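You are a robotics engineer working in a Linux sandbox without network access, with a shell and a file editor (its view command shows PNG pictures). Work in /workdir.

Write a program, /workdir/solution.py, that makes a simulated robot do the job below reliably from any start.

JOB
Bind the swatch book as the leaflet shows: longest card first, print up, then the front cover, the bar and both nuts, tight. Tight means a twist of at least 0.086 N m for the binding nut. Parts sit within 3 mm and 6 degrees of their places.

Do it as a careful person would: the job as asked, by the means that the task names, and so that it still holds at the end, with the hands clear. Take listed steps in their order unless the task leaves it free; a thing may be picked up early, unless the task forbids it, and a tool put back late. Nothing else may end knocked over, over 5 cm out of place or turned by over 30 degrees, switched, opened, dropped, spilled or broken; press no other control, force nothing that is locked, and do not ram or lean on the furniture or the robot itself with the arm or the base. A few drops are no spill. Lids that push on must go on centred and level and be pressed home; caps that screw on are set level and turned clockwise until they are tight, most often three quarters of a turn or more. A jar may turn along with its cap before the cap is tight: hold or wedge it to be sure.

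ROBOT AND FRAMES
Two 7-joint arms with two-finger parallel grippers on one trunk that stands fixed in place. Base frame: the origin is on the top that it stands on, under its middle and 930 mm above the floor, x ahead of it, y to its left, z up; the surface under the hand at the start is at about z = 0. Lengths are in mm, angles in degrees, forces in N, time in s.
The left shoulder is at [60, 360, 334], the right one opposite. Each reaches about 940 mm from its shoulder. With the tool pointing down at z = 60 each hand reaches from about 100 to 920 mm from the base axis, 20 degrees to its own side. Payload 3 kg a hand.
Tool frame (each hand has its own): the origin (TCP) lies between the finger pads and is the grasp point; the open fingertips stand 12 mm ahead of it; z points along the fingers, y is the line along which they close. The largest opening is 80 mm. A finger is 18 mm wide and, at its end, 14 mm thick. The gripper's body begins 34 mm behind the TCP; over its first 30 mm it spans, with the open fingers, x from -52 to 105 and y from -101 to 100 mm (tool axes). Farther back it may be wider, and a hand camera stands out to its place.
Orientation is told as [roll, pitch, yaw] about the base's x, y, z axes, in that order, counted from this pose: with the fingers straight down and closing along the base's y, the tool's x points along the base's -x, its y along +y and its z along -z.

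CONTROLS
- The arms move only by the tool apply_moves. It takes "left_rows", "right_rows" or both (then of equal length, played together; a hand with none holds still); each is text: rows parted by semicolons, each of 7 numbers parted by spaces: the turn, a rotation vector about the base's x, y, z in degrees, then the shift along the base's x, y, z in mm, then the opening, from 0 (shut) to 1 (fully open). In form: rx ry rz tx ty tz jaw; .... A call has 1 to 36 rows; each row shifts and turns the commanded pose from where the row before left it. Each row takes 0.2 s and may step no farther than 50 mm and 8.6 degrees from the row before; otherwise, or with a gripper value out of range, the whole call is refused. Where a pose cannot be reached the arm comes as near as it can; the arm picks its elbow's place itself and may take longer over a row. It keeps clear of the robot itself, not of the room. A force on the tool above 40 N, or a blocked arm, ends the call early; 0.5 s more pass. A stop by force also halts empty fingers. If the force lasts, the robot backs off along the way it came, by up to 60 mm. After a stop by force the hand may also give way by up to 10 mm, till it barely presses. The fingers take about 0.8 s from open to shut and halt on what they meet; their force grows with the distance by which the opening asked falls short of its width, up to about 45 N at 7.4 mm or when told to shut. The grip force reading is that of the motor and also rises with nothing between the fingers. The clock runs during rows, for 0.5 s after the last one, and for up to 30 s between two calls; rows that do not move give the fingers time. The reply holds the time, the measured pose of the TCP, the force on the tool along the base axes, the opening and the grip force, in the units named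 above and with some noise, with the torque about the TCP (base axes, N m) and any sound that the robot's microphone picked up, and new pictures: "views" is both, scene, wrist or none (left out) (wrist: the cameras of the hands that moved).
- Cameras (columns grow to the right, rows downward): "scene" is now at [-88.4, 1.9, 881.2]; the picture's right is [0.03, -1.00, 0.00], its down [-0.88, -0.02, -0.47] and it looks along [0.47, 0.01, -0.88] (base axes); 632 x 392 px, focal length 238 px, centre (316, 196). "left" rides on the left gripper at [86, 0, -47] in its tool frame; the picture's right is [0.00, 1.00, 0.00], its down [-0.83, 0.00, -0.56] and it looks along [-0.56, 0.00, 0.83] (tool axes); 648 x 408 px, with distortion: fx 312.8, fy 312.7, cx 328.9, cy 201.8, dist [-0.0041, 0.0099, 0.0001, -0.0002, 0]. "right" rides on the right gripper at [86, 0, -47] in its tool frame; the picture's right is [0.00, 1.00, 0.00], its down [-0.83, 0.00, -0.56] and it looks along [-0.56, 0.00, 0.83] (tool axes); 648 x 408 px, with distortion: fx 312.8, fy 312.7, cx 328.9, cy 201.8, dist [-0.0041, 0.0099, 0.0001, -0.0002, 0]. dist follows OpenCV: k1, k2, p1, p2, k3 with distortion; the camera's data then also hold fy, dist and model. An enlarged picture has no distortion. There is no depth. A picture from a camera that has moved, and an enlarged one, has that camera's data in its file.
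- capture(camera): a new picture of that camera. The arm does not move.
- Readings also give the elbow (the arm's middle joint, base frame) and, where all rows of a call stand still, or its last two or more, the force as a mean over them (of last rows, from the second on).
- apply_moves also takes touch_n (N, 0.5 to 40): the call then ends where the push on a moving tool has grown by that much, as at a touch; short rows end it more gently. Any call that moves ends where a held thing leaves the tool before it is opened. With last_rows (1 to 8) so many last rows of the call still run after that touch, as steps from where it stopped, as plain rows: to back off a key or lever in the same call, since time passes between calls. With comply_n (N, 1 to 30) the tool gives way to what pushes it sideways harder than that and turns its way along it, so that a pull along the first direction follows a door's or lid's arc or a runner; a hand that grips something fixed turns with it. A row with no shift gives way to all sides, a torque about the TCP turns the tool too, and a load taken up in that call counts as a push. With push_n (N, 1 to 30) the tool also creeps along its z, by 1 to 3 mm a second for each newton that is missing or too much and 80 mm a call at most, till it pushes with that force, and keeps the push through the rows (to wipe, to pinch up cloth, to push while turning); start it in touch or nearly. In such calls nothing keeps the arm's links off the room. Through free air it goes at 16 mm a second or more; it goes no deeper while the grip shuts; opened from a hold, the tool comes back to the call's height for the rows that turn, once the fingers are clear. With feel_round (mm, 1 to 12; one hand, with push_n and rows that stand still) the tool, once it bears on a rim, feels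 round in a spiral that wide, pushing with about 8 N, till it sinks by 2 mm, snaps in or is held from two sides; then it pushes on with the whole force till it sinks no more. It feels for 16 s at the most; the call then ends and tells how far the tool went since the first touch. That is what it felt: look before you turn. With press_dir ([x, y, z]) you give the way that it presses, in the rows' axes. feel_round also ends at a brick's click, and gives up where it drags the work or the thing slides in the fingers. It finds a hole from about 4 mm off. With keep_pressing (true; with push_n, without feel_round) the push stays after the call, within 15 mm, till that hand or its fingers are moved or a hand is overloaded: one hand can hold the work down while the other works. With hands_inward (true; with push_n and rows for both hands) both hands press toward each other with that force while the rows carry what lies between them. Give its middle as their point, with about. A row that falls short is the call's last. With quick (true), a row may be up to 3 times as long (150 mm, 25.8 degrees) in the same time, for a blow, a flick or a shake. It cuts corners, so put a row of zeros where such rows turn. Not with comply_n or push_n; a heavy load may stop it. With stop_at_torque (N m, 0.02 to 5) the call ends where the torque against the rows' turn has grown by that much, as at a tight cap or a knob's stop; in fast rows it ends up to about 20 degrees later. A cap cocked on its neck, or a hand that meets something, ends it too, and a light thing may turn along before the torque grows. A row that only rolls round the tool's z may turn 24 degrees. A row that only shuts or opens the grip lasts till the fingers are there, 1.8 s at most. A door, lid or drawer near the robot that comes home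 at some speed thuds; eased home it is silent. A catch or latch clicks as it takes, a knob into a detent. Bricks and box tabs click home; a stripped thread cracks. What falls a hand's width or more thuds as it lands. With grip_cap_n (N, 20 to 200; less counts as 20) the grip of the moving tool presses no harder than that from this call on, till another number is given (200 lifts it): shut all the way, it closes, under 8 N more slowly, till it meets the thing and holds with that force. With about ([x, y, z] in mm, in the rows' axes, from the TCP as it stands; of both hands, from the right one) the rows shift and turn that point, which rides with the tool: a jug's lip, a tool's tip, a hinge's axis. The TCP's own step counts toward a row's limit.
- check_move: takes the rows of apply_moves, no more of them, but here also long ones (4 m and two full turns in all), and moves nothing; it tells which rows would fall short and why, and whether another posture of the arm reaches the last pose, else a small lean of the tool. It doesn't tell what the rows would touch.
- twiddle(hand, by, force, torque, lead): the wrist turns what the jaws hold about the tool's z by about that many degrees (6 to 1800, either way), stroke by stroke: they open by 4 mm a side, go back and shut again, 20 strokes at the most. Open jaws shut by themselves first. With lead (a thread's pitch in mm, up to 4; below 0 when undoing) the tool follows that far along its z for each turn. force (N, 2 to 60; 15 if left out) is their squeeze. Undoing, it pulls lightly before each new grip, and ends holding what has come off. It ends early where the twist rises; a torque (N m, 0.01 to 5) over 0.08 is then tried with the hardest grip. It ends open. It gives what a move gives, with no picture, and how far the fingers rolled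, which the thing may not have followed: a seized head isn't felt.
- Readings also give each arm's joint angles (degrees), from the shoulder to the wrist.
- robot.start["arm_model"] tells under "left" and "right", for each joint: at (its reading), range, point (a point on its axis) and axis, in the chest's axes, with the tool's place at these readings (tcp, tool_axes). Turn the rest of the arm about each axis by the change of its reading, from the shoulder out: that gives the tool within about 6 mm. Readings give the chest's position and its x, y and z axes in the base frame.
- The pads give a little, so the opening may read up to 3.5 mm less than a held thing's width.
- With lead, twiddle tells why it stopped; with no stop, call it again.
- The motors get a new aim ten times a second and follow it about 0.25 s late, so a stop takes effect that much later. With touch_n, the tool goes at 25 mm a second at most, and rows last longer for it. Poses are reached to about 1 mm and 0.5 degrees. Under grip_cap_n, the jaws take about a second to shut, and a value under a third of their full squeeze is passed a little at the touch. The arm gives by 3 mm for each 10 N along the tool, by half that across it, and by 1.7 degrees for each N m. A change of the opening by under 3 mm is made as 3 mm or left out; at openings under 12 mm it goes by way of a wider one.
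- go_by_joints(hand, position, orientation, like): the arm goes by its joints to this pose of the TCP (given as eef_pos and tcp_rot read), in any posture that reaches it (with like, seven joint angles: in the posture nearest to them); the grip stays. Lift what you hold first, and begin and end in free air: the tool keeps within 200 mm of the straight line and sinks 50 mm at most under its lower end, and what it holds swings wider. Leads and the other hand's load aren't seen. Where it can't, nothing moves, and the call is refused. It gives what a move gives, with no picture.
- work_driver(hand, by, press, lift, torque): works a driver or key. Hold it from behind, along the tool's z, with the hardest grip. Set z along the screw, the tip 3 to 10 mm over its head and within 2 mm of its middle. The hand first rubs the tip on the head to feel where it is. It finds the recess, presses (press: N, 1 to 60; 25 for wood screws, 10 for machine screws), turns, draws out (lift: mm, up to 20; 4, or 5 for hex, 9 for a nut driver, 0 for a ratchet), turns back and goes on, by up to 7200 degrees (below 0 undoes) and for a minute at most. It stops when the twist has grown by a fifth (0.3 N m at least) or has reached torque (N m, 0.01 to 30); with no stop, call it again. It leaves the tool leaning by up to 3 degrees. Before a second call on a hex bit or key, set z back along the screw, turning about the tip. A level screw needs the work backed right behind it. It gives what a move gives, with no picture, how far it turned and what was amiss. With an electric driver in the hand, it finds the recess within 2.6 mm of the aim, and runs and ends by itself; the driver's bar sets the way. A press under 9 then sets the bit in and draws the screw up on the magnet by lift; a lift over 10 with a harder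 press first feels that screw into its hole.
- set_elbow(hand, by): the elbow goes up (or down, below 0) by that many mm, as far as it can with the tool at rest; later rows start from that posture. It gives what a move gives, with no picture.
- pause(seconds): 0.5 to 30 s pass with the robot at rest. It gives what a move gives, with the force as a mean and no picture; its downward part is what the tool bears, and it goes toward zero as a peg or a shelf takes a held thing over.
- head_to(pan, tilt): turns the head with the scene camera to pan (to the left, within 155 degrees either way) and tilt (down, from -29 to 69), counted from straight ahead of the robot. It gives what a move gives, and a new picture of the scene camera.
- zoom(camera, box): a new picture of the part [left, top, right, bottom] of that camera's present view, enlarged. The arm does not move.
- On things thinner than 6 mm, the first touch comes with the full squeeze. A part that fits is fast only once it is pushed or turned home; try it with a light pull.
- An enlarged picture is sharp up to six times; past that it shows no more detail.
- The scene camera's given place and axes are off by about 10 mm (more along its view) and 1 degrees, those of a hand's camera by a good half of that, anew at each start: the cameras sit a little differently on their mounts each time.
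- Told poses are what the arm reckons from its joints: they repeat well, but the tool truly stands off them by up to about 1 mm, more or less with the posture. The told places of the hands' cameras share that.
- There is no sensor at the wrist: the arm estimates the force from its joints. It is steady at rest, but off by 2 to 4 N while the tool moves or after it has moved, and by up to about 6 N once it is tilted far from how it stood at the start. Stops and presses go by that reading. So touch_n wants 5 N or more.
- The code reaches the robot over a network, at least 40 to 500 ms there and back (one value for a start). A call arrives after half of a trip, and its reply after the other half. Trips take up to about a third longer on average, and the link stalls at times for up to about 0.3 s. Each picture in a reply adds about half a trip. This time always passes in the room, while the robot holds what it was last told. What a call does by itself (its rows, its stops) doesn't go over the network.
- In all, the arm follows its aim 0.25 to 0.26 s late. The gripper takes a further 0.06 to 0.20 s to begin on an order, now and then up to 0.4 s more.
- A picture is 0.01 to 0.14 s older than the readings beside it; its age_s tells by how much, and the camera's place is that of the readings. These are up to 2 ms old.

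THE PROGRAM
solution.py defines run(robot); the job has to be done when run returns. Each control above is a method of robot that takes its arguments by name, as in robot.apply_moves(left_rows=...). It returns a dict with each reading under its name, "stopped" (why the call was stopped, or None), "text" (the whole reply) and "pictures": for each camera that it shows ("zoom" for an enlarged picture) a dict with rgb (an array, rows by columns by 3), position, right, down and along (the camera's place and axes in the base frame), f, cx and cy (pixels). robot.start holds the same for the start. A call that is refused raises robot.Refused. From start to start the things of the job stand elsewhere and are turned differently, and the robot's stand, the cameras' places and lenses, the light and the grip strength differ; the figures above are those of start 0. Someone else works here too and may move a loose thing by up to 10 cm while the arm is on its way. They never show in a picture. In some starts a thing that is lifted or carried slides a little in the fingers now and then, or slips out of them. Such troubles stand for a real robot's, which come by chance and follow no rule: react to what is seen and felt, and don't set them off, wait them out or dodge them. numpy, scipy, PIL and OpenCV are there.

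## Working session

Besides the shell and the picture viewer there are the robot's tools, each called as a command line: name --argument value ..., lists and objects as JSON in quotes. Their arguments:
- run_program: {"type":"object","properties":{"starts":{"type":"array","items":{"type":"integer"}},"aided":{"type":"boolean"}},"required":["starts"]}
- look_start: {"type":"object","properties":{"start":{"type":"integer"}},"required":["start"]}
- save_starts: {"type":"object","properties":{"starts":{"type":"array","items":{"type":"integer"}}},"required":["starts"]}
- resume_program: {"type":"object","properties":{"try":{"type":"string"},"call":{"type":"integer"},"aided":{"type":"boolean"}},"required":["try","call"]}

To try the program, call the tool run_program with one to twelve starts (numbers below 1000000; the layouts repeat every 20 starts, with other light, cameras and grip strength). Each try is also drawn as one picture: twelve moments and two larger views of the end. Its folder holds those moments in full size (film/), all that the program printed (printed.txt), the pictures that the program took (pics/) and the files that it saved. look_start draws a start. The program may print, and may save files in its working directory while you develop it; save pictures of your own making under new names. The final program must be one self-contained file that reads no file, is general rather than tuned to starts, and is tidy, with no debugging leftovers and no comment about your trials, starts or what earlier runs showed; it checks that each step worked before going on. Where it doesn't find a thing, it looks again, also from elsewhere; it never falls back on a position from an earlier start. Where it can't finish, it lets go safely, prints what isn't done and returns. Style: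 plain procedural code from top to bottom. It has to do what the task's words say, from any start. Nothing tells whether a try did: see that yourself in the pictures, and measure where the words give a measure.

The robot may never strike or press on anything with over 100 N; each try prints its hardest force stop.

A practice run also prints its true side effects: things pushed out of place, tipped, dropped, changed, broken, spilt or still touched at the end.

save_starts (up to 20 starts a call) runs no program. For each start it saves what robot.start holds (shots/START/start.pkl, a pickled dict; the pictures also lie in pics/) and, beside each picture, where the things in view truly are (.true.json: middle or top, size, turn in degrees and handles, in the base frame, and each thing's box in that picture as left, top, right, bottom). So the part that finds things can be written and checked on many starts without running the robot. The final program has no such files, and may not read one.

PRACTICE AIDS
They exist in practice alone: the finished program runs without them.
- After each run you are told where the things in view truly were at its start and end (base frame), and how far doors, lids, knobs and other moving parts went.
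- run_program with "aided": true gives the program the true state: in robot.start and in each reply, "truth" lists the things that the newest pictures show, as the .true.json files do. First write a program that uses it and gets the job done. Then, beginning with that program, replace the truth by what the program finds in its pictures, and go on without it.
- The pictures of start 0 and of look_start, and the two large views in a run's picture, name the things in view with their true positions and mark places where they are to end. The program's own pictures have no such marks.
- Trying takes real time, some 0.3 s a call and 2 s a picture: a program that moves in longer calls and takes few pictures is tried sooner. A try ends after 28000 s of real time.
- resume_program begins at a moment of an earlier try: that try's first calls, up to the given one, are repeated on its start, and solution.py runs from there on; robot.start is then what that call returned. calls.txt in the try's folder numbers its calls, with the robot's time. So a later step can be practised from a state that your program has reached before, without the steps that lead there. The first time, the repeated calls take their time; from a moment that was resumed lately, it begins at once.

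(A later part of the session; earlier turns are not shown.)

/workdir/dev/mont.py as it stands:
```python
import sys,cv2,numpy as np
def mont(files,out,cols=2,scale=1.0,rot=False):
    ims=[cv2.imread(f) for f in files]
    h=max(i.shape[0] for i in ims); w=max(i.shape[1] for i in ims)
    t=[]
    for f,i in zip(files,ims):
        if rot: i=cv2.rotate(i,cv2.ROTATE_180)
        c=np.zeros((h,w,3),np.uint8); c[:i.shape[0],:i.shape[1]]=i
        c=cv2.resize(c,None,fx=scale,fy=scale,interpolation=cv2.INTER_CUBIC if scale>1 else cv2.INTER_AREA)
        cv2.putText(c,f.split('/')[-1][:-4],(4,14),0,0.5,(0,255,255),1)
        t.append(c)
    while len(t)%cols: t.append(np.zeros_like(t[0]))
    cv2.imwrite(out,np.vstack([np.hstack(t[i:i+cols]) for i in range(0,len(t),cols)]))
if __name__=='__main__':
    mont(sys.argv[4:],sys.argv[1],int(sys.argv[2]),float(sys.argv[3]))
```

run_program --starts '[0]' --aided true

```text
start 0: the program ran to its end; ended at 67 s after 46 calls; force stops 0; side effects: none; picture: runs/005_start0/film.png
truly, at the start (base frame, mm): back cover middle [325.0, 5.0, 34.0], turned -90.0 degrees; red sample card middle [435.0, -107.0, 21.0], turned -90.0 degrees; blue sample card middle [310.0, 195.0, 21.0], turned -90.0 degrees; green sample card middle [305.0, -185.0, 21.0], turned -90.0 degrees; white sample card middle [450.0, 117.0, 21.0], turned -90.0 degrees; purple sample card middle [295.0, 117.0, 21.0], turned -90.0 degrees; orange sample card middle [460.0, -185.0, 21.0], turned -90.0 degrees; yellow sample card middle [465.0, 195.0, 21.0], turned -90.0 degrees; front cover middle [280.0, -107.0, 21.0], turned -90.0 degrees; binding bar middle [450.0, 5.0, 15.0], turned 0.0 degrees; binding nut middle [505.0,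 33.0, 17.0], turned -90.0 degrees; binding nut middle [488.0, -5.0, 17.0], turned 88.0 degrees; sponge middle [510.0, -310.0, 16.0]; printed sheet middle [555.0, 509.0, 113.0], its own corners [[750.0, 316.0, 113.0], [658.0, 764.0, 113.0], [359.0, 702.0, 113.0], [452.0, 255.0, 113.0]], 100% lying open; outsize tag pack middle [390.0, -300.0, 18.0], turned 174.0 degrees; printed sheet middle [555.0, 513.0, 114.0], its own corners [[749.0, 318.0, 114.0], [660.0, 766.0, 114.0], [361.0, 707.0, 114.0], [450.0, 259.0, 114.0]], 100% lying open
truly, at the end (base frame, mm): back cover middle [325.0, 5.0, 34.0], turned -90.0 degrees; red sample card middle [435.0, -107.0, 21.0], turned -90.0 degrees; blue sample card middle [310.0, 195.0, 21.0], turned -90.0 degrees; green sample card middle [305.0, -185.0, 21.0], turned -90.0 degrees; white sample card middle [450.0, 117.0, 21.0], turned -90.0 degrees; purple sample card middle [295.0, 117.0, 21.0], turned -90.0 degrees; orange sample card middle [460.0, -185.0, 21.0], turned -90.0 degrees; yellow sample card middle [465.0, 195.0, 21.0], turned -90.0 degrees; front cover middle [280.0, -107.0, 21.0], turned -90.0 degrees; binding bar middle [450.0, 5.0, 15.0], turned 0.0 degrees; binding nut middle [505.0, 33.0, 17.0], turned -90.0 degrees; binding nut middle [488.0, -5.0, 17.0], turned 88.0 degrees; beige work board middle [375.0, 5.0, 10.0], turned -90.0 degrees; outsize tag pack middle [390.0, -300.0, 18.0], turned 174.0 degrees; rubber stamp middle [280.0, -290.0, 39.0], turned -90.0 degrees; swatch book leaflet middle [672.0, -14.0, 133.0], turned -94.0 degrees
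> [374.9, 4.5, 89.7] [0.0, 0.0, 0.1] [-0.6, 0.5, 1.7] 80.0 None 24.7
rel [0, 0, 0, 0.3, 0, 0, 1] 1 -> [374.9, 4.4, 89.7] [0.0, 0.0, 0.1] [-0.6, 0.5, 1.7] 80.0 None 25.7
rel [0, 0, 0, 0.3, 0, 0, 1] 1 -> [375.8, 4.5, 89.8] [0.0, 0.0, 0.1] [-0.3, 0.4, 1.6] 80.0 None 26.7
rel [0, 0, 0, 0, -0.3, 0, 1] 1 -> [375.8, 4.6, 89.8] [0.0, 0.0, 0.1] [-0.3, 0.4, 1.5] 80.0 None 27.8
rel [0, 0, 0, 0, -0.3, 0, 1] 1 -> [376.1, 3.5, 89.8] [0.0, 0.0, 0.0] [-0.6, 0.3, 1.3] 80.0 None 28.8
rel [0, 0, 0, 0, -0.3, 0, 1] 1 -> [376.1, 3.6, 89.8] [0.0, 0.0, 0.1] [-0.6, 0.3, 1.3] 80.0 None 29.8
rel [0, 0, 0, 0, -0.3, 0, 1] 1 -> [376.0, 3.6, 89.8] [0.0, 0.0, 0.1] [-0.6, 0.3, 1.3] 80.0 None 30.9
rel [0, 0, 0, 0, -0.3, 0, 1] 1 -> [376.0, 3.6, 89.8] [0.0, 0.0, 0.1] [-0.6, 0.3, 1.3] 80.0 None 31.9
rel [0, 0, 0, 0, -0.3, 0, 1] 1 -> [375.9, 2.9, 90.2] [0.0, 0.0, 0.0] [-0.5, 0.4, 0.9] 80.0 None 33.0
rel [0, 0, 0, 0, 0, -2, 1] 1 -> [375.7, 2.9, 88.0] [0.0, 0.0, 0.1] [0.1, 0.2, 1.6] 80.0 None 34.0
rel [0, 0, 0, 0, 0, -2, 1] 1 -> [375.6, 3.0, 86.0] [0.0, 0.0, 0.1] [0.5, 0.1, 1.4] 80.0 None 35.0
rel [0, 0, 0, 0, 0, -2, 1] 1 -> [375.7, 3.0, 83.7] [0.0, 0.0, 0.1] [0.6, -0.1, 1.5] 80.0 None 36.0
rel [0, 0, 0, 0, 0, -2, 1] 1 -> [375.8, 3.0, 81.9] [0.0, 0.0, 0.1] [-0.1, 0.4, 1.5] 80.0 None 37.1
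rel [0, 0, 0, 0, 0, -2, 1] 1 -> [376.0, 2.9, 80.3] [0.0, 0.0, 0.0] [0.1, -0.1, 2.3] 80.0 None 38.1
rel [0, 0, 0, 0, 0, -2, 1] 1 -> [375.7, 3.0, 78.1] [0.0, 0.0, 0.0] [-0.3, 0.6, 1.8] 80.0 None 39.2
rel [0, 0, 0, 0, 0, 1, 1] 6 -> [375.9, 2.7, 83.8] [0.0, 0.0, 0.1] [-1.0, 0.1, 1.4] 80.0 None 41.2
rel [0, 0, 0, 0, 0, 1, 1] 6 -> [375.8, 2.4, 89.8] [0.0, 0.0, 0.0] [-2.0, 0.5, 0.5] 80.0 None 43.2
rel [0, 0, 0, 0, 0, 1, 1] 6 -> [375.2, 2.7, 96.0] [0.0, 0.0, 0.1] [-1.6, -0.1, 1.5] 80.0 None 45.2
rel [0, 0, 0, 0, 0, -1, 1] 10 -> [375.6, 2.4, 90.8] [0.0, 0.0, 0.1] [-1.6, 1.2, 2.5] 80.0 None 48.1
rel [0, 0, 0, 0, 0, -1, 1] 10 -> [375.4, 2.6, 84.5] [0.0, 0.0, 0.1] [-1.0, 0.3, 2.4] 80.0 None 50.9
rel [0, 0, 0, 0, 0, -1, 1] 10 -> [375.6, 2.7, 78.5] [0.0, 0.0, 0.1] [0.2, 0.5, 2.9] 80.0 None 53.8
right [373, -60, 200] (0, 0, 0) -> [372.5, -60.1, 200.3] [0.1, -0.1, -0.4] [-1.3, 0.2, -0.3] 80.0 None 55.5
left [373, 200, 200] (0, -50, -90) -> [373.1, 199.7, 200.1] [0.3, -49.9, -90.4] [1.7, -0.3, 0.7] 80.0 None 59.0
right [373, -60, 200] (0, 0, 90) -> [372.4, -60.0, 199.2] [0.2, 0.0, 90.3] [-0.4, -0.2, 1.0] 80.0 None 62.4
right [373, -60, 200] (0, 0, 180) -> [374.0, -60.4, 200.4] [-0.2, -0.1, 179.8] [-1.0, 0.7, 1.7] 80.0 None 66.1
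```

```bash
cd /workdir; R=$(ls -d runs/* | tail -1); cat $R/printed.txt; python3 dev/mont.py pics/m2.png 2 1.3 $(ls $R/pics/*.png | grep -v 000_)
```

```text
left [400, 330, 330] (0, 0, 0) -> [400.0, 329.8, 329.6] [0.0, -0.1, 0.0] [0.8, 0.6, 0.9] 80.0 None 1.9
right [400, -100, 200] (0, 0, 0) -> [398.8, -100.0, 199.5] [-0.1, 0.0, 0.1] [0.1, 0.8, 1.5] 80.0 None 4.0
right [373, 5, 90] (0, 0, 0) -> [374.0, 4.7, 89.7] [-0.1, 0.0, 0.0] [0.3, -0.1, 1.9] 80.0 None 5.7
pause [373.9, 4.5, 89.7] [0.0, 0.0, 0.1] [0.3, 0.0, 2.1] 7.0
pause [373.8, 4.5, 89.7] [0.0, 0.0, 0.1] [0.3, 0.0, 2.1] 8.3
pause [373.8, 4.5, 89.7] [0.0, 0.0, 0.1] [0.3, 0.1, 2.1] 9.7
pause [373.9, 4.5, 89.7] [0.0, 0.0, 0.1] [0.3, 0.1, 2.1] 11.0
pause [373.9, 4.5, 89.7] [0.0, 0.0, 0.1] [0.3, 0.0, 2.0] 12.3
pause [373.8, 4.5, 89.7] [0.0, 0.0, 0.1] [0.3, 0.1, 2.1] 13.7
pause [373.8, 4.5, 89.7] [0.0, 0.0, 0.1] [0.3, 0.1, 2.0] 15.0
pause [373.8, 4.5, 89.7] [0.0, 0.0, 0.1] [0.3, 0.1, 2.1] 16.4
rel [0, 0, 0, 0, 0, 0, 1] 1 -> [373.9, 4.5, 89.7] [0.0, 0.0, 0.1] [0.3, 0.0, 2.0] 80.0 None 17.4
rel [0, 0, 0, 0, 0, 0, 1] 1 -> [373.9, 4.5, 89.7] [0.0, 0.0, 0.1] [0.3, 0.0, 2.0] 80.0 None 18.4
rel [0, 0, 0, 0, 0, 0, 1] 1 -> [373.9, 4.5, 89.7] [0.0, 0.0, 0.1] [0.3, 0.0, 2.1] 80.0 None 19.4
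rel [0, 0, 0, 0, 0, 0, 1] 1 -> [373.8, 4.5, 89.7] [0.0, 0.0, 0.1] [0.3, 0.1, 2.0] 80.0 None 20.5
rel [0, 0, 0, 0.3, 0, 0, 1] 1 -> [373.8, 4.5, 89.7] [0.0, 0.0, 0.1] [0.4, 0.0, 2.1] 80.0 None 21.5
rel [0, 0, 0, 0.3, 0, 0, 1] 1 -> [373.9, 4.5, 89.7] [0.0, 0.0, 0.1] [0.3, 0.1, 2.1] 80.0 None 22.7
rel [0, 0, 0, 0.3, 0, 0, 1] 1 -> [374.9, 4.4, 89.7] [0.0, 0.0, 0.0] [-0.6, 0.6, 1.7] 80.0 None 23.7
rel [0, 0, 0, 0.3, 0, 0, 1] 1 -> [374.9, 4.5, 89.7] [0.0, 0.0, 0.1] [-0.6, 0.5, 1.7] 80.0 None 24.7
rel [0, 0, 0, 0.3, 0, 0, 1] 1 -> [374.9, 4.4, 89.7] [0.0, 0.0, 0.1] [-0.6, 0.5, 1.7] 80.0 None 25.7
rel [0, 0, 0, 0.3, 0, 0, 1] 1 -> [375.8, 4.5, 89.8] [0.0, 0.0, 0.1] [-0.3, 0.4, 1.6] 80.0 None 26.7
rel [0, 0, 0, 0, -0.3, 0, 1] 1 -> [375.8, 4.6, 89.8] [0.0, 0.0, 0.1] [-0.3, 0.4, 1.5] 80.0 None 27.8
rel [0, 0, 0, 0, -0.3, 0, 1] 1 -> [376.1, 3.5, 89.8] [0.0, 0.0, 0.0] [-0.6, 0.3, 1.3] 80.0 None 28.8
rel [0, 0, 0, 0, -0.3, 0, 1] 1 -> [376.1, 3.6, 89.8] [0.0, 0.0, 0.1] [-0.6, 0.3, 1.3] 80.0 None 29.8
rel [0, 0, 0, 0, -0.3, 0, 1] 1 -> [376.0, 3.6, 89.8] [0.0, 0.0, 0.1] [-0.6, 0.3, 1.3] 80.0 None 30.9
rel [0, 0, 0, 0, -0.3, 0, 1] 1 -> [376.0, 3.6, 89.8] [0.0, 0.0, 0.1] [-0.6, 0.3, 1.3] 80.0 None 31.9
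rel [0, 0, 0, 0, -0.3, 0, 1] 1 -> [375.9, 2.9, 90.2] [0.0, 0.0, 0.0] [-0.5, 0.4, 0.9] 80.0 None 33.0
rel [0, 0, 0, 0, 0, -2, 1] 1 -> [375.7, 2.9, 88.0] [0.0, 0.0, 0.1] [0.1, 0.2, 1.6] 80.0 None 34.0
rel [0, 0, 0, 0, 0, -2, 1] 1 -> [375.6, 3.0, 86.0] [0.0, 0.0, 0.1] [0.5, 0.1, 1.4] 80.0 None 35.0
rel [0, 0, 0, 0, 0, -2, 1] 1 -> [375.7, 3.0, 83.7] [0.0, 0.0, 0.1] [0.6, -0.1, 1.5] 80.0 None 36.0
rel [0, 0, 0, 0, 0, -2, 1] 1 -> [375.8, 3.0, 81.9] [0.0, 0.0, 0.1] [-0.1, 0.4, 1.5] 80.0 None 37.1
rel [0, 0, 0, 0, 0, -2, 1] 1 -> [376.0, 2.9, 80.3] [0.0, 0.0, 0.0] [0.1, -0.1, 2.3] 80.0 None 38.1
rel [0, 0, 0, 0, 0, -2, 1] 1 -> [375.7, 3.0, 78.1] [0.0, 0.0, 0.0] [-0.3, 0.6, 1.8] 80.0 None 39.2
rel [0, 0, 0, 0, 0, 1, 1] 6 -> [375.9, 2.7, 83.8] [0.0, 0.0, 0.1] [-1.0, 0.1, 1.4] 80.0 None 41.2
rel [0, 0, 0, 0, 0, 1, 1] 6 -> [375.8, 2.4, 89.8] [0.0, 0.0, 0.0] [-2.0, 0.5, 0.5] 80.0 None 43.2
rel [0, 0, 0, 0, 0, 1, 1] 6 -> [375.2, 2.7, 96.0] [0.0, 0.0, 0.1] [-1.6, -0.1, 1.5] 80.0 None 45.2
rel [0, 0, 0, 0, 0, -1, 1] 10 -> [375.6, 2.4, 90.8] [0.0, 0.0, 0.1] [-1.6, 1.2, 2.5] 80.0 None 48.1
rel [0, 0, 0, 0, 0, -1, 1] 10 -> [375.4, 2.6, 84.5] [0.0, 0.0, 0.1] [-1.0, 0.3, 2.4] 80.0 None 50.9
rel [0, 0, 0, 0, 0, -1, 1] 10 -> [375.6, 2.7, 78.5] [0.0, 0.0, 0.1] [0.2, 0.5, 2.9] 80.0 None 53.8
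right [373, -60, 200] (0, 0, 0) -> [372.5, -60.1, 200.3] [0.1, -0.1, -0.4] [-1.3, 0.2, -0.3] 80.0 None 55.5
left [373, 200, 200] (0, -50, -90) -> [373.1, 199.7, 200.1] [0.3, -49.9, -90.4] [1.7, -0.3, 0.7] 80.0 None 59.0
right [373, -60, 200] (0, 0, 90) -> [372.4, -60.0, 199.2] [0.2, 0.0, 90.3] [-0.4, -0.2, 1.0] 80.0 None 62.4
right [373, -60, 200] (0, 0, 180) -> [374.0, -60.4, 200.4] [-0.2, -0.1, 179.8] [-1.0, 0.7, 1.7] 80.0 None 66.1
```

View /workdir/pics/m2.png

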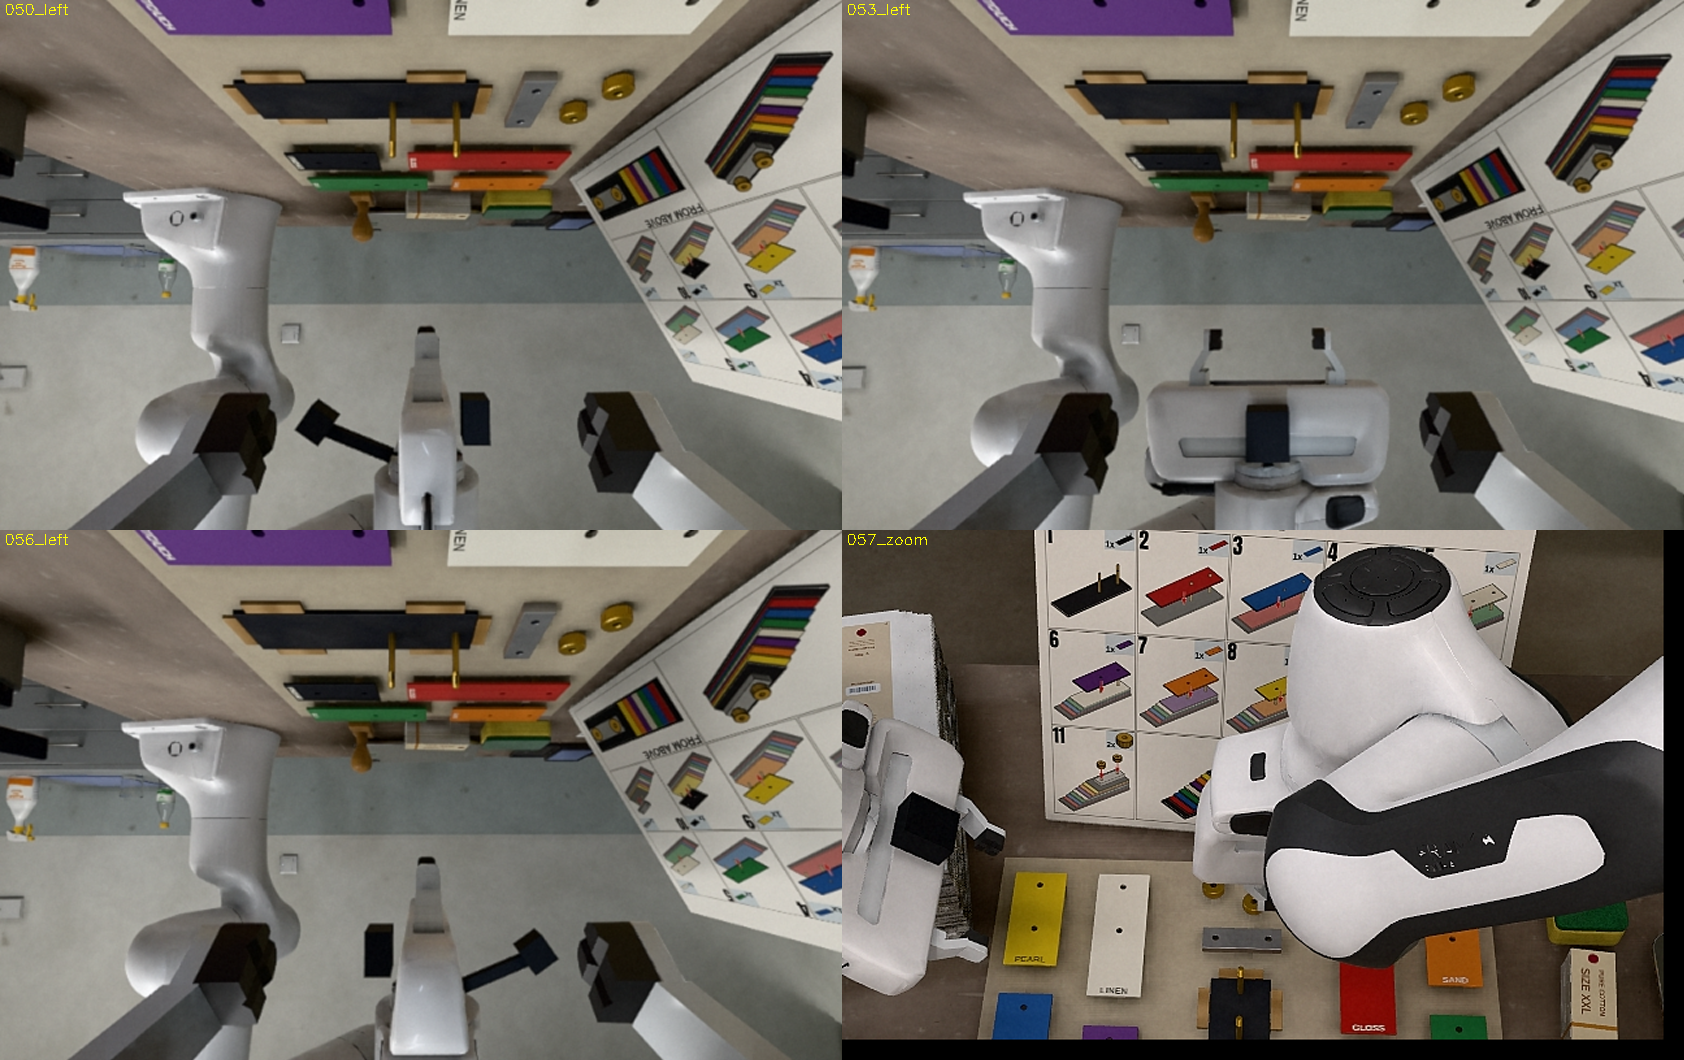

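```bash
cd /workdir; cat > dev/lib1.py <<'EOF'
import numpy as np, cv2, pickle
from scipy.spatial.transform import Rotation as Rot
def rpy(a): return Rot.from_euler('xyz', a, degrees=True)
class S: pass
def init(robot):
    S.last=robot.start; S.cmd={}; S.jaw={'left':1.,'right':1.}
    for h in ('left','right'): sync(h)
def sync(h): S.cmd[h]=(np.array(S.last[h+'_eef_pos'],float), rpy(S.last[h+'_tcp_rot']))
def show(tag,h='right'):
    L=S.last
    print(f"{L['time_s']:6.1f} {tag} ->", L[h+'_eef_pos'], L[h+'_tcp_rot'], 'F',L[h+'_force'],'T',L[h+'_wrist_torque'], 'w',L[h+'_grip_width'], L[h+'_gripper_force'], L['stopped'], [l for l in L['text'].split('\n') if ':' not in l or 'sound' in l or 'hear' in l])
def goto(robot, hand, p, r=None, jaw=None, views=None, step=45., still=0, **kw):
    p0,r0=S.cmd[hand]; r1=r0 if r is None else rpy(r)
    if jaw is not None: S.jaw[hand]=jaw
    dp=np.array(p,float)-p0; dr=(r1*r0.inv()).as_rotvec(degrees=True)
    n=max(1,int(np.ceil(max(np.linalg.norm(dp)/step,np.linalg.norm(dr)/8))))
    rows=[' '.join(f'{v:.4f}' for v in list(dr/n)+list(dp/n)+[S.jaw[hand]])]*n+[f'0 0 0 0 0 0 {S.jaw[hand]}']*still
    a={hand+'_rows':';'.join(rows)}
    if views: a['views']=views
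    S.last=robot.apply_moves(**a,**kw)
    S.cmd[hand]=(np.array(p,float),r1)
    if S.last['stopped']: sync(hand)
    show(f'{hand} {np.round(p,1).tolist()} {r}',hand)
    return S.last
def grip(robot,hand,jaw,**kw):
    return goto(robot,hand,S.cmd[hand][0],jaw=jaw,**kw)
def truth(*names):
    for t in S.last.get('truth',[]):
        if any(n in t['name'] for n in names): print('     truth',{k:v for k,v in t.items() if k not in('box','size')})
def proj(pic, P):
    d = np.array(P, float)-pic['position']
    return np.array([pic['cx']+pic['f']*(d@pic['right'])/(d@pic['along']), pic['cy']+pic['f']*(d@pic['down'])/(d@pic['along'])])
def zoom_at(robot, hand, P, k=4):
    u,v = proj(S.last['pictures'][hand], P)
    w,h=648/k,408/k
    l=min(max(u-w/2,0),648-w); t=min(max(v-h/2,0),408-h)
    return robot.zoom(camera=hand, box=[int(l),int(t),int(l+w),int(t+h)])
EOF
cat dev/lib1.py > solution.py; cat >> solution.py <<'EOF'
def run(robot):
    init(robot); H='right'
    goto(robot,'left',[400,250,330])
    goto(robot,'left',[373,150,130],(0,-25,-90))
    goto(robot,H,[478,-107,200])
    goto(robot,H,[478,-107,70],jaw=0.8,views='wrist')
    goto(robot,H,[478,-107,26],step=8,views='wrist',touch_n=8)
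    grip(robot,H,0,grip_cap_n=20,views='wrist'); truth('red')
    goto(robot,H,[478,-107,76],step=10,views='wrist'); truth('red')
    goto(robot,H,[373,5,76],step=25,views='wrist'); truth('red')
    goto(robot,H,[373,5,68],step=2,views='wrist'); truth('red')
    robot.zoom(camera='left',box=[200,100,450,258])
    for z in (64,62,60,58,55):
        goto(robot,H,[373,5,z],step=1,touch_n=6)
    goto(robot,H,[373,5,50],step=1,touch_n=6,views='wrist'); truth('red','back')
    goto(robot,H,[373,5,30],step=2,touch_n=8,views='wrist'); truth('red','back')
    robot.zoom(camera='left',box=[200,60,450,218])
    grip(robot,H,0.72,views='wrist'); truth('red','back')
    goto(robot,H,[373,5,90],step=15,views='wrist'); truth('red','back')
    robot.zoom(camera='left',box=[200,60,450,218])
EOF
```

```text
(no output)
```

run_program --starts '[0]' --aided true

```text
start 0: the program ran to its end; ended at 37 s after 21 calls; force stops 0; side effects: none; picture: runs/006_start0/film.png
truly, at the start (base frame, mm): back cover middle [325.0, 5.0, 34.0], turned -90.0 degrees; red sample card middle [435.0, -107.0, 21.0], turned -90.0 degrees; blue sample card middle [310.0, 195.0, 21.0], turned -90.0 degrees; green sample card middle [305.0, -185.0, 21.0], turned -90.0 degrees; white sample card middle [450.0, 117.0, 21.0], turned -90.0 degrees; purple sample card middle [295.0, 117.0, 21.0], turned -90.0 degrees; orange sample card middle [460.0, -185.0, 21.0], turned -90.0 degrees; yellow sample card middle [465.0, 195.0, 21.0], turned -90.0 degrees; front cover middle [280.0, -107.0, 21.0], turned -90.0 degrees; binding bar middle [450.0, 5.0, 15.0], turned 0.0 degrees; binding nut middle [505.0, 33.0, 17.0], turned -90.0 degrees; binding nut middle [488.0, -5.0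, 17.0], turned 88.0 degrees; sponge middle [510.0, -310.0, 16.0]; printed sheet middle [555.0, 509.0, 113.0], its own corners [[750.0, 316.0, 113.0], [658.0, 764.0, 113.0], [359.0, 702.0, 113.0], [452.0, 255.0, 113.0]], 100% lying open; outsize tag pack middle [390.0, -300.0, 18.0], turned 174.0 degrees; printed sheet middle [555.0, 513.0, 114.0], its own corners [[749.0, 318.0, 114.0], [660.0, 766.0, 114.0], [361.0, 707.0, 114.0], [450.0, 259.0, 114.0]], 100% lying open
truly, at the end (base frame, mm): back cover middle [325.0, 5.0, 34.0], turned -90.0 degrees; red sample card middle [330.0, 5.0, 17.0], turned -90.0 degrees; blue sample card middle [310.0, 195.0, 21.0], turned -90.0 degrees; green sample card middle [305.0, -185.0, 21.0], turned -90.0 degrees; white sample card middle [450.0, 117.0, 21.0], turned -90.0 degrees; purple sample card middle [295.0, 117.0, 21.0], turned -90.0 degrees; orange sample card middle [460.0, -185.0, 21.0], turned -90.0 degrees; yellow sample card middle [465.0, 195.0, 21.0], turned -90.0 degrees; front cover middle [280.0, -107.0, 21.0], turned -90.0 degrees; binding bar middle [450.0, 5.0, 15.0], turned 0.0 degrees; binding nut middle [505.0, 33.0, 17.0], turned -90.0 degrees; binding nut middle [488.0, -5.0, 17.0], turned 88.0 degrees; beige work board middle [375.0, 5.0, 10.0], turned -90.0 degrees; swatch book leaflet middle [672.0, -14.0, 133.0], turned -94.0 degrees; outsize tag pack middle [390.0, -300.0, 18.0], turned 174.0 degrees; rubber stamp middle [280.0, -290.0, 39.0], turned -90.0 degrees
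 4.8, 68.4] [0.0, 0.0, 0.1] F [-1.4, 0.1, 0.8] T [0.02, -0.03, 0.22] w 47.5 16.1 None []
     truth {'name': 'red sample card', 'centre': [330.0, 5.0, 63.0], 'yaw': -90.0, 'tilt': 0, 'foot_top_z': [61.0, 64.0]}
  21.5 right [373, 5, 64] None -> [373.4, 4.8, 64.4] [0.0, 0.0, 0.1] F [-0.7, 0.2, 0.5] T [-0.01, 0.01, 0.24] w 47.5 17.2 None []
  22.9 right [373, 5, 62] None -> [373.4, 5.0, 62.7] [0.0, 0.0, 0.1] F [-0.7, 0.5, 0.2] T [-0.09, 0.0, 0.17] w 47.5 16.9 None []
  24.2 right [373, 5, 60] None -> [373.2, 4.7, 60.1] [0.0, 0.0, 0.1] F [-1.7, 0.6, 0.8] T [-0.15, -0.14, 0.24] w 47.5 16.5 None []
  25.5 right [373, 5, 58] None -> [373.4, 4.8, 58.6] [0.0, 0.0, 0.1] F [-1.9, 0.3, 0.8] T [-0.06, -0.22, 0.22] w 47.5 16.8 None []
  26.9 right [373, 5, 55] None -> [373.6, 4.7, 55.4] [0.0, 0.0, 0.1] F [-1.7, 0.6, 0.9] T [-0.12, -0.13, 0.28] w 47.5 16.9 None []
  29.1 right [373, 5, 50] None -> [373.3, 5.1, 51.7] [0.0, 0.0, 0.1] F [-1.0, 0.2, 1.1] T [-0.08, -0.04, 0.24] w 47.5 17.1 stopped in row 5 (right hand): the force on the tool changed by as much as was asked; the commanded pose now lies on the row's line, as far along as the tool got []
     truth {'name': 'back cover', 'centre': [325.0, 5.0, 34.0], 'yaw': -90.0, 'tilt': 0, 'foot_top_z': [11.0, 58.0]}
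     truth {'name': 'red sample card', 'centre': [330.0, 5.0, 46.0], 'yaw': -90.0, 'tilt': 0, 'foot_top_z': [44.0, 48.0]}
  32.2 right [373, 5, 30] None -> [373.4, 5.2, 30.3] [0.0, 0.0, 0.1] F [-1.8, 0.5, 2.0] T [-0.09, -0.08, 0.09] w 47.5 16.6 None []
     truth {'name': 'back cover', 'centre': [325.0, 5.0, 34.0], 'yaw': -90.0, 'tilt': 0, 'foot_top_z': [11.0, 58.0]}
     truth {'name': 'red sample card', 'centre': [330.0, 5.0, 25.0], 'yaw': -90.0, 'tilt': 0, 'foot_top_z': [23.0, 26.0]}
  34.1 right [373.0, 5.0, 30.0] None -> [373.3, 5.1, 30.3] [0.0, 0.0, 0.1] F [-1.9, 0.1, 2.2] T [-0.1, -0.07, 0.08] w 57.5 0.0 None []
     truth {'name': 'back cover', 'centre': [325.0, 5.0, 34.0], 'yaw': -90.0, 'tilt': 0, 'foot_top_z': [11.0, 58.0]}
     truth {'name': 'red sample card', 'centre': [330.0, 5.0, 17.0], 'yaw': -90.0, 'tilt': 0, 'foot_top_z': [15.0, 18.0]}
  36.1 right [373, 5, 90] None -> [373.2, 5.0, 90.5] [0.0, 0.0, 0.1] F [0.0, 0.8, 0.5] T [0.02, 0.08, 0.09] w 57.5 0.0 None []
     truth {'name': 'back cover', 'centre': [325.0, 5.0, 34.0], 'yaw': -90.0, 'tilt': 0, 'foot_top_z': [11.0, 58.0]}
     truth {'name': 'red sample card', 'centre': [330.0, 5.0, 17.0], 'yaw': -90.0, 'tilt': 0, 'foot_top_z': [15.0, 18.0]}
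```

```bash
cd /workdir; R=$(ls -d runs/* | tail -1); cat $R/printed.txt; python3 dev/mont.py pics/m2.png 3 0.9 $(ls $R/pics/*.png | grep -v 000_)
```

```text
   1.5 left [400, 250, 330] None -> [400.2, 250.0, 330.4] [0.0, -0.3, 0.1] F [0.8, 0.3, -0.3] T [-0.08, 0.03, 0.05] w 80.0 0.0 None []
   4.8 left [373, 150, 130] (0, -25, -90) -> [373.5, 150.2, 129.5] [0.1, -24.8, -90.1] F [0.1, 1.3, 2.0] T [-0.27, 0.05, 0.19] w 80.0 0.0 None []
   6.7 right [478, -107, 200] None -> [477.5, -106.3, 200.0] [-0.2, 0.0, 0.0] F [-1.4, 0.8, 1.2] T [0.04, -0.09, 0.26] w 80.0 0.1 None []
   8.1 right [478, -107, 70] None -> [477.3, -107.0, 70.4] [0.0, 0.1, 0.1] F [0.0, -0.1, 0.7] T [-0.04, 0.04, 0.18] w 64.0 0.1 None []
  10.8 right [478, -107, 26] None -> [478.4, -107.2, 25.6] [0.0, 0.0, 0.1] F [0.6, 0.1, 1.9] T [-0.04, 0.16, 0.24] w 64.0 0.1 None []
  13.0 right [478.0, -107.0, 26.0] None -> [478.2, -107.0, 26.0] [0.0, 0.0, 0.1] F [0.5, 0.1, 2.0] T [-0.05, 0.16, 0.24] w 47.5 17.2 None []
     truth {'name': 'red sample card', 'centre': [435.0, -107.0, 21.0], 'yaw': -90.0, 'tilt': 0, 'foot_top_z': [19.0, 22.0]}
  15.0 right [478, -107, 76] None -> [478.5, -107.0, 76.2] [0.0, 0.0, 0.1] F [-0.4, 0.1, 0.0] T [-0.04, -0.05, -0.05] w 47.5 17.2 None []
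     truth {'name': 'red sample card', 'centre': [435.0, -107.0, 71.0], 'yaw': -90.0, 'tilt': 0, 'foot_top_z': [69.0, 72.0]}
  17.4 right [373, 5, 76] None -> [373.0, 5.0, 76.1] [0.0, 0.0, 0.1] F [-0.4, 0.5, 1.0] T [0.04, 0.01, 0.08] w 47.5 17.1 None []
     truth {'name': 'red sample card', 'centre': [330.0, 5.0, 70.0], 'yaw': -90.0, 'tilt': 0, 'foot_top_z': [69.0, 72.0]}
  19.2 right [373, 5, 68] None -> [373.5, 4.8, 68.4] [0.0, 0.0, 0.1] F [-1.4, 0.1, 0.8] T [0.02, -0.03, 0.22] w 47.5 16.1 None []
     truth {'name': 'red sample card', 'centre': [330.0, 5.0, 63.0], 'yaw': -90.0, 'tilt': 0, 'foot_top_z': [61.0, 64.0]}
  21.5 right [373, 5, 64] None -> [373.4, 4.8, 64.4] [0.0, 0.0, 0.1] F [-0.7, 0.2, 0.5] T [-0.01, 0.01, 0.24] w 47.5 17.2 None []
  22.9 right [373, 5, 62] None -> [373.4, 5.0, 62.7] [0.0, 0.0, 0.1] F [-0.7, 0.5, 0.2] T [-0.09, 0.0, 0.17] w 47.5 16.9 None []
  24.2 right [373, 5, 60] None -> [373.2, 4.7, 60.1] [0.0, 0.0, 0.1] F [-1.7, 0.6, 0.8] T [-0.15, -0.14, 0.24] w 47.5 16.5 None []
  25.5 right [373, 5, 58] None -> [373.4, 4.8, 58.6] [0.0, 0.0, 0.1] F [-1.9, 0.3, 0.8] T [-0.06, -0.22, 0.22] w 47.5 16.8 None []
  26.9 right [373, 5, 55] None -> [373.6, 4.7, 55.4] [0.0, 0.0, 0.1] F [-1.7, 0.6, 0.9] T [-0.12, -0.13, 0.28] w 47.5 16.9 None []
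  29.1 right [373, 5, 50] None -> [373.3, 5.1, 51.7] [0.0, 0.0, 0.1] F [-1.0, 0.2, 1.1] T [-0.08, -0.04, 0.24] w 47.5 17.1 stopped in row 5 (right hand): the force on the tool changed by as much as was asked; the commanded pose now lies on the row's line, as far along as the tool got []
     truth {'name': 'back cover', 'centre': [325.0, 5.0, 34.0], 'yaw': -90.0, 'tilt': 0, 'foot_top_z': [11.0, 58.0]}
     truth {'name': 'red sample card', 'centre': [330.0, 5.0, 46.0], 'yaw': -90.0, 'tilt': 0, 'foot_top_z': [44.0, 48.0]}
  32.2 right [373, 5, 30] None -> [373.4, 5.2, 30.3] [0.0, 0.0, 0.1] F [-1.8, 0.5, 2.0] T [-0.09, -0.08, 0.09] w 47.5 16.6 None []
     truth {'name': 'back cover', 'centre': [325.0, 5.0, 34.0], 'yaw': -90.0, 'tilt': 0, 'foot_top_z': [11.0, 58.0]}
     truth {'name': 'red sample card', 'centre': [330.0, 5.0, 25.0], 'yaw': -90.0, 'tilt': 0, 'foot_top_z': [23.0, 26.0]}
  34.1 right [373.0, 5.0, 30.0] None -> [373.3, 5.1, 30.3] [0.0, 0.0, 0.1] F [-1.9, 0.1, 2.2] T [-0.1, -0.07, 0.08] w 57.5 0.0 None []
     truth {'name': 'back cover', 'centre': [325.0, 5.0, 34.0], 'yaw': -90.0, 'tilt': 0, 'foot_top_z': [11.0, 58.0]}
     truth {'name': 'red sample card', 'centre': [330.0, 5.0, 17.0], 'yaw': -90.0, 'tilt': 0, 'foot_top_z': [15.0, 18.0]}
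  36.1 right [373, 5, 90] None -> [373.2, 5.0, 90.5] [0.0, 0.0, 0.1] F [0.0, 0.8, 0.5] T [0.02, 0.08, 0.09] w 57.5 0.0 None []
     truth {'name': 'back cover', 'centre': [325.0, 5.0, 34.0], 'yaw': -90.0, 'tilt': 0, 'foot_top_z': [11.0, 58.0]}
     truth {'name': 'red sample card', 'centre': [330.0, 5.0, 17.0], 'yaw': -90.0, 'tilt': 0, 'foot_top_z': [15.0, 18.0]}
```

View /workdir/pics/m2.png

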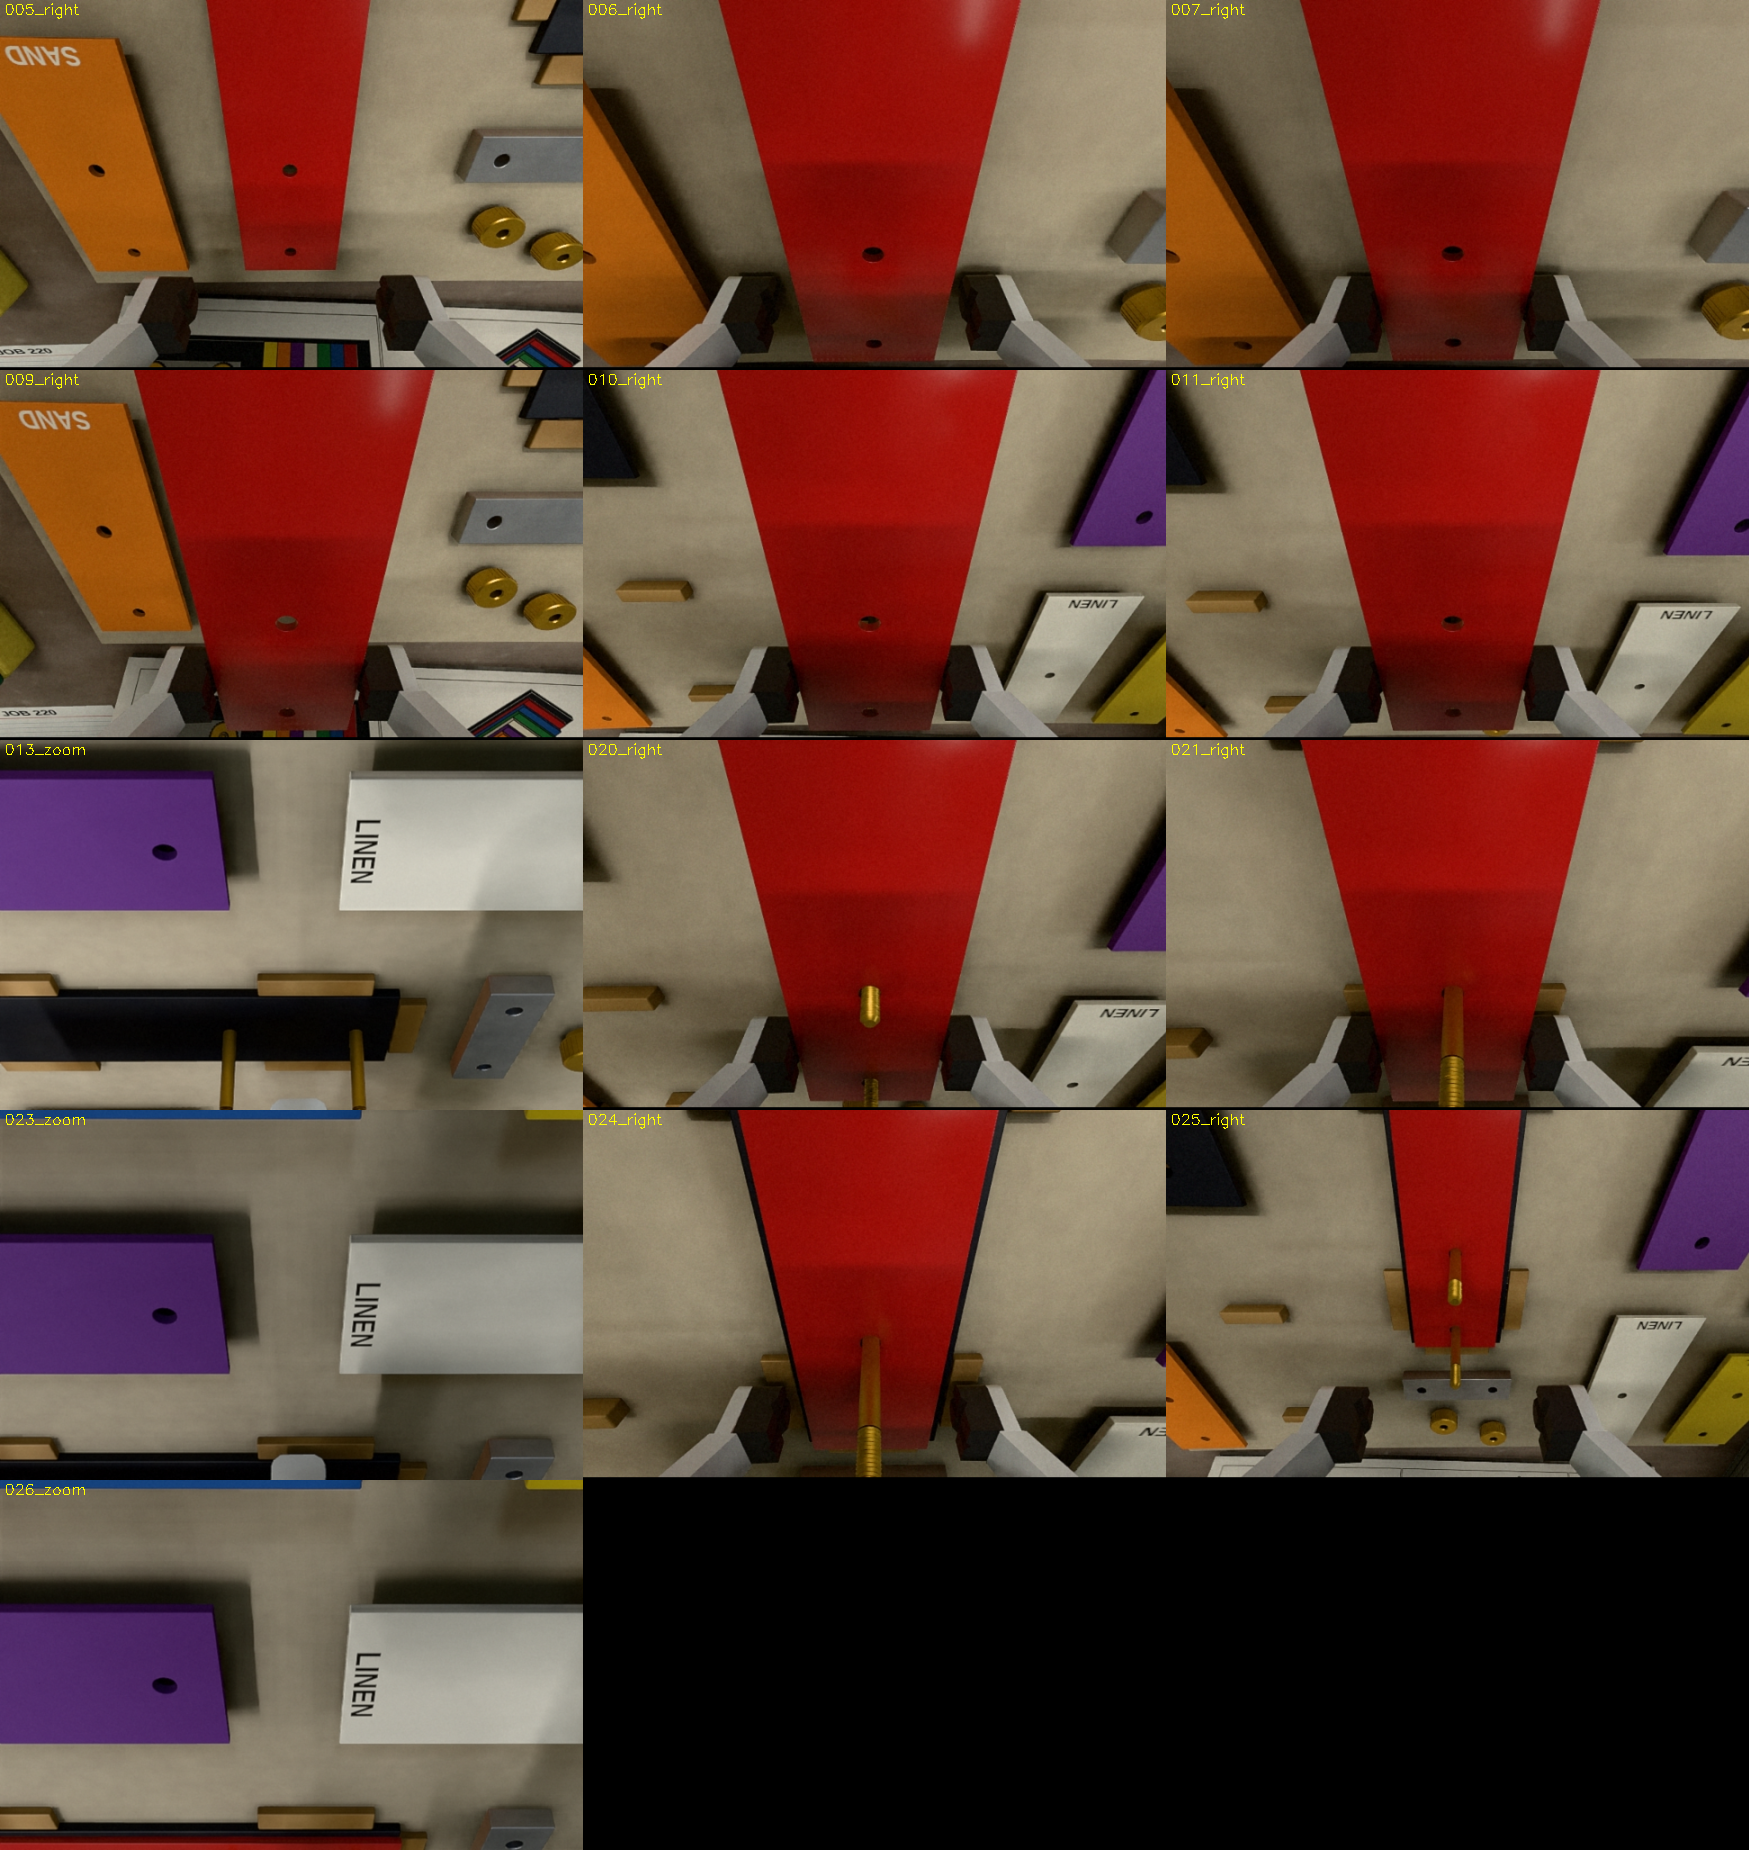

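```bash
cd /workdir; cat dev/lib1.py > solution.py; cat >> solution.py <<'EOF'
def run(robot):
    init(robot); H='right'
    goto(robot,'left',[400,400,330])
    goto(robot,H,[478,-107,200])
    cards=[('red',435,-107,160),('blue',310,195,150),('green',305,-185,140),('white',450,117,130),('purple',295,117,120),('orange',460,-185,110),('yellow',465,195,100),('front',280,-107,90)]
    for k,(n,x,y,L) in enumerate(cards):
        far=x+L/2-12
        off=-15; r=(0,0,0); dz=5.5
        if n=='yellow': off=-76; r=(0,20,180); dz=5
        gx=far+off
        if n=='yellow':
            goto(robot,H,[350,50,150],(0,0,90)); goto(robot,H,[gx-40,y,130],r,views='wrist')
            goto(robot,H,[gx-15,y,70],r,jaw=0.75,views='wrist',step=10,touch_n=8)
        else:
            goto(robot,H,[gx,y,90],r,jaw=0.75,views='wrist')
        goto(robot,H,[gx,y,20.5+dz],step=8,touch_n=10)
        grip(robot,H,0,grip_cap_n=20)
        goto(robot,H,[gx-(10 if n=='yellow' else 0),y,76],step=10)
        goto(robot,H,[398+off,5,76],step=25)
        goto(robot,H,[398+off,5,68],step=2,views='wrist'); truth(n)
        goto(robot,H,[398+off,5,max(28,16.5+3*k+dz+1.5)],step=2,touch_n=12); 
        grip(robot,H,0.72)
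        goto(robot,H,[398+off,5,90],step=15,views='wrist'); truth(n)
        if n=='yellow':
            goto(robot,H,[350,0,130],(0,0,90)); goto(robot,H,[350,0,130],(0,0,0))
    goto(robot,H,[450,5,90],(0,0,0),jaw=1,views='wrist')
    goto(robot,H,[450,5,24.5],step=8,touch_n=10)
    grip(robot,H,0,views='wrist')
    goto(robot,H,[450,5,85],step=10)
    goto(robot,H,[373,5,85],(0,0,90),step=25)
    goto(robot,H,[373,5,74],step=2,views='wrist'); truth('bar')
    goto(robot,H,[373,5,54],step=2,touch_n=12,views='wrist'); truth('bar')
    grip(robot,H,1)
    goto(robot,H,[373,5,100],step=15,views='wrist'); truth('bar')
    goto(robot,H,[505,33,90],(0,-0,-20),jaw=0.36,views='wrist')
    goto(robot,H,[505,33,25],step=8,touch_n=10)
    grip(robot,H,0,views='wrist')
    goto(robot,H,[505,33,85],step=10)
    goto(robot,H,[398,5,85],(0,0,0),step=25)
    goto(robot,H,[398,5,75],step=2,views='wrist'); truth('nut')
EOF
```

```text
(no output)
```

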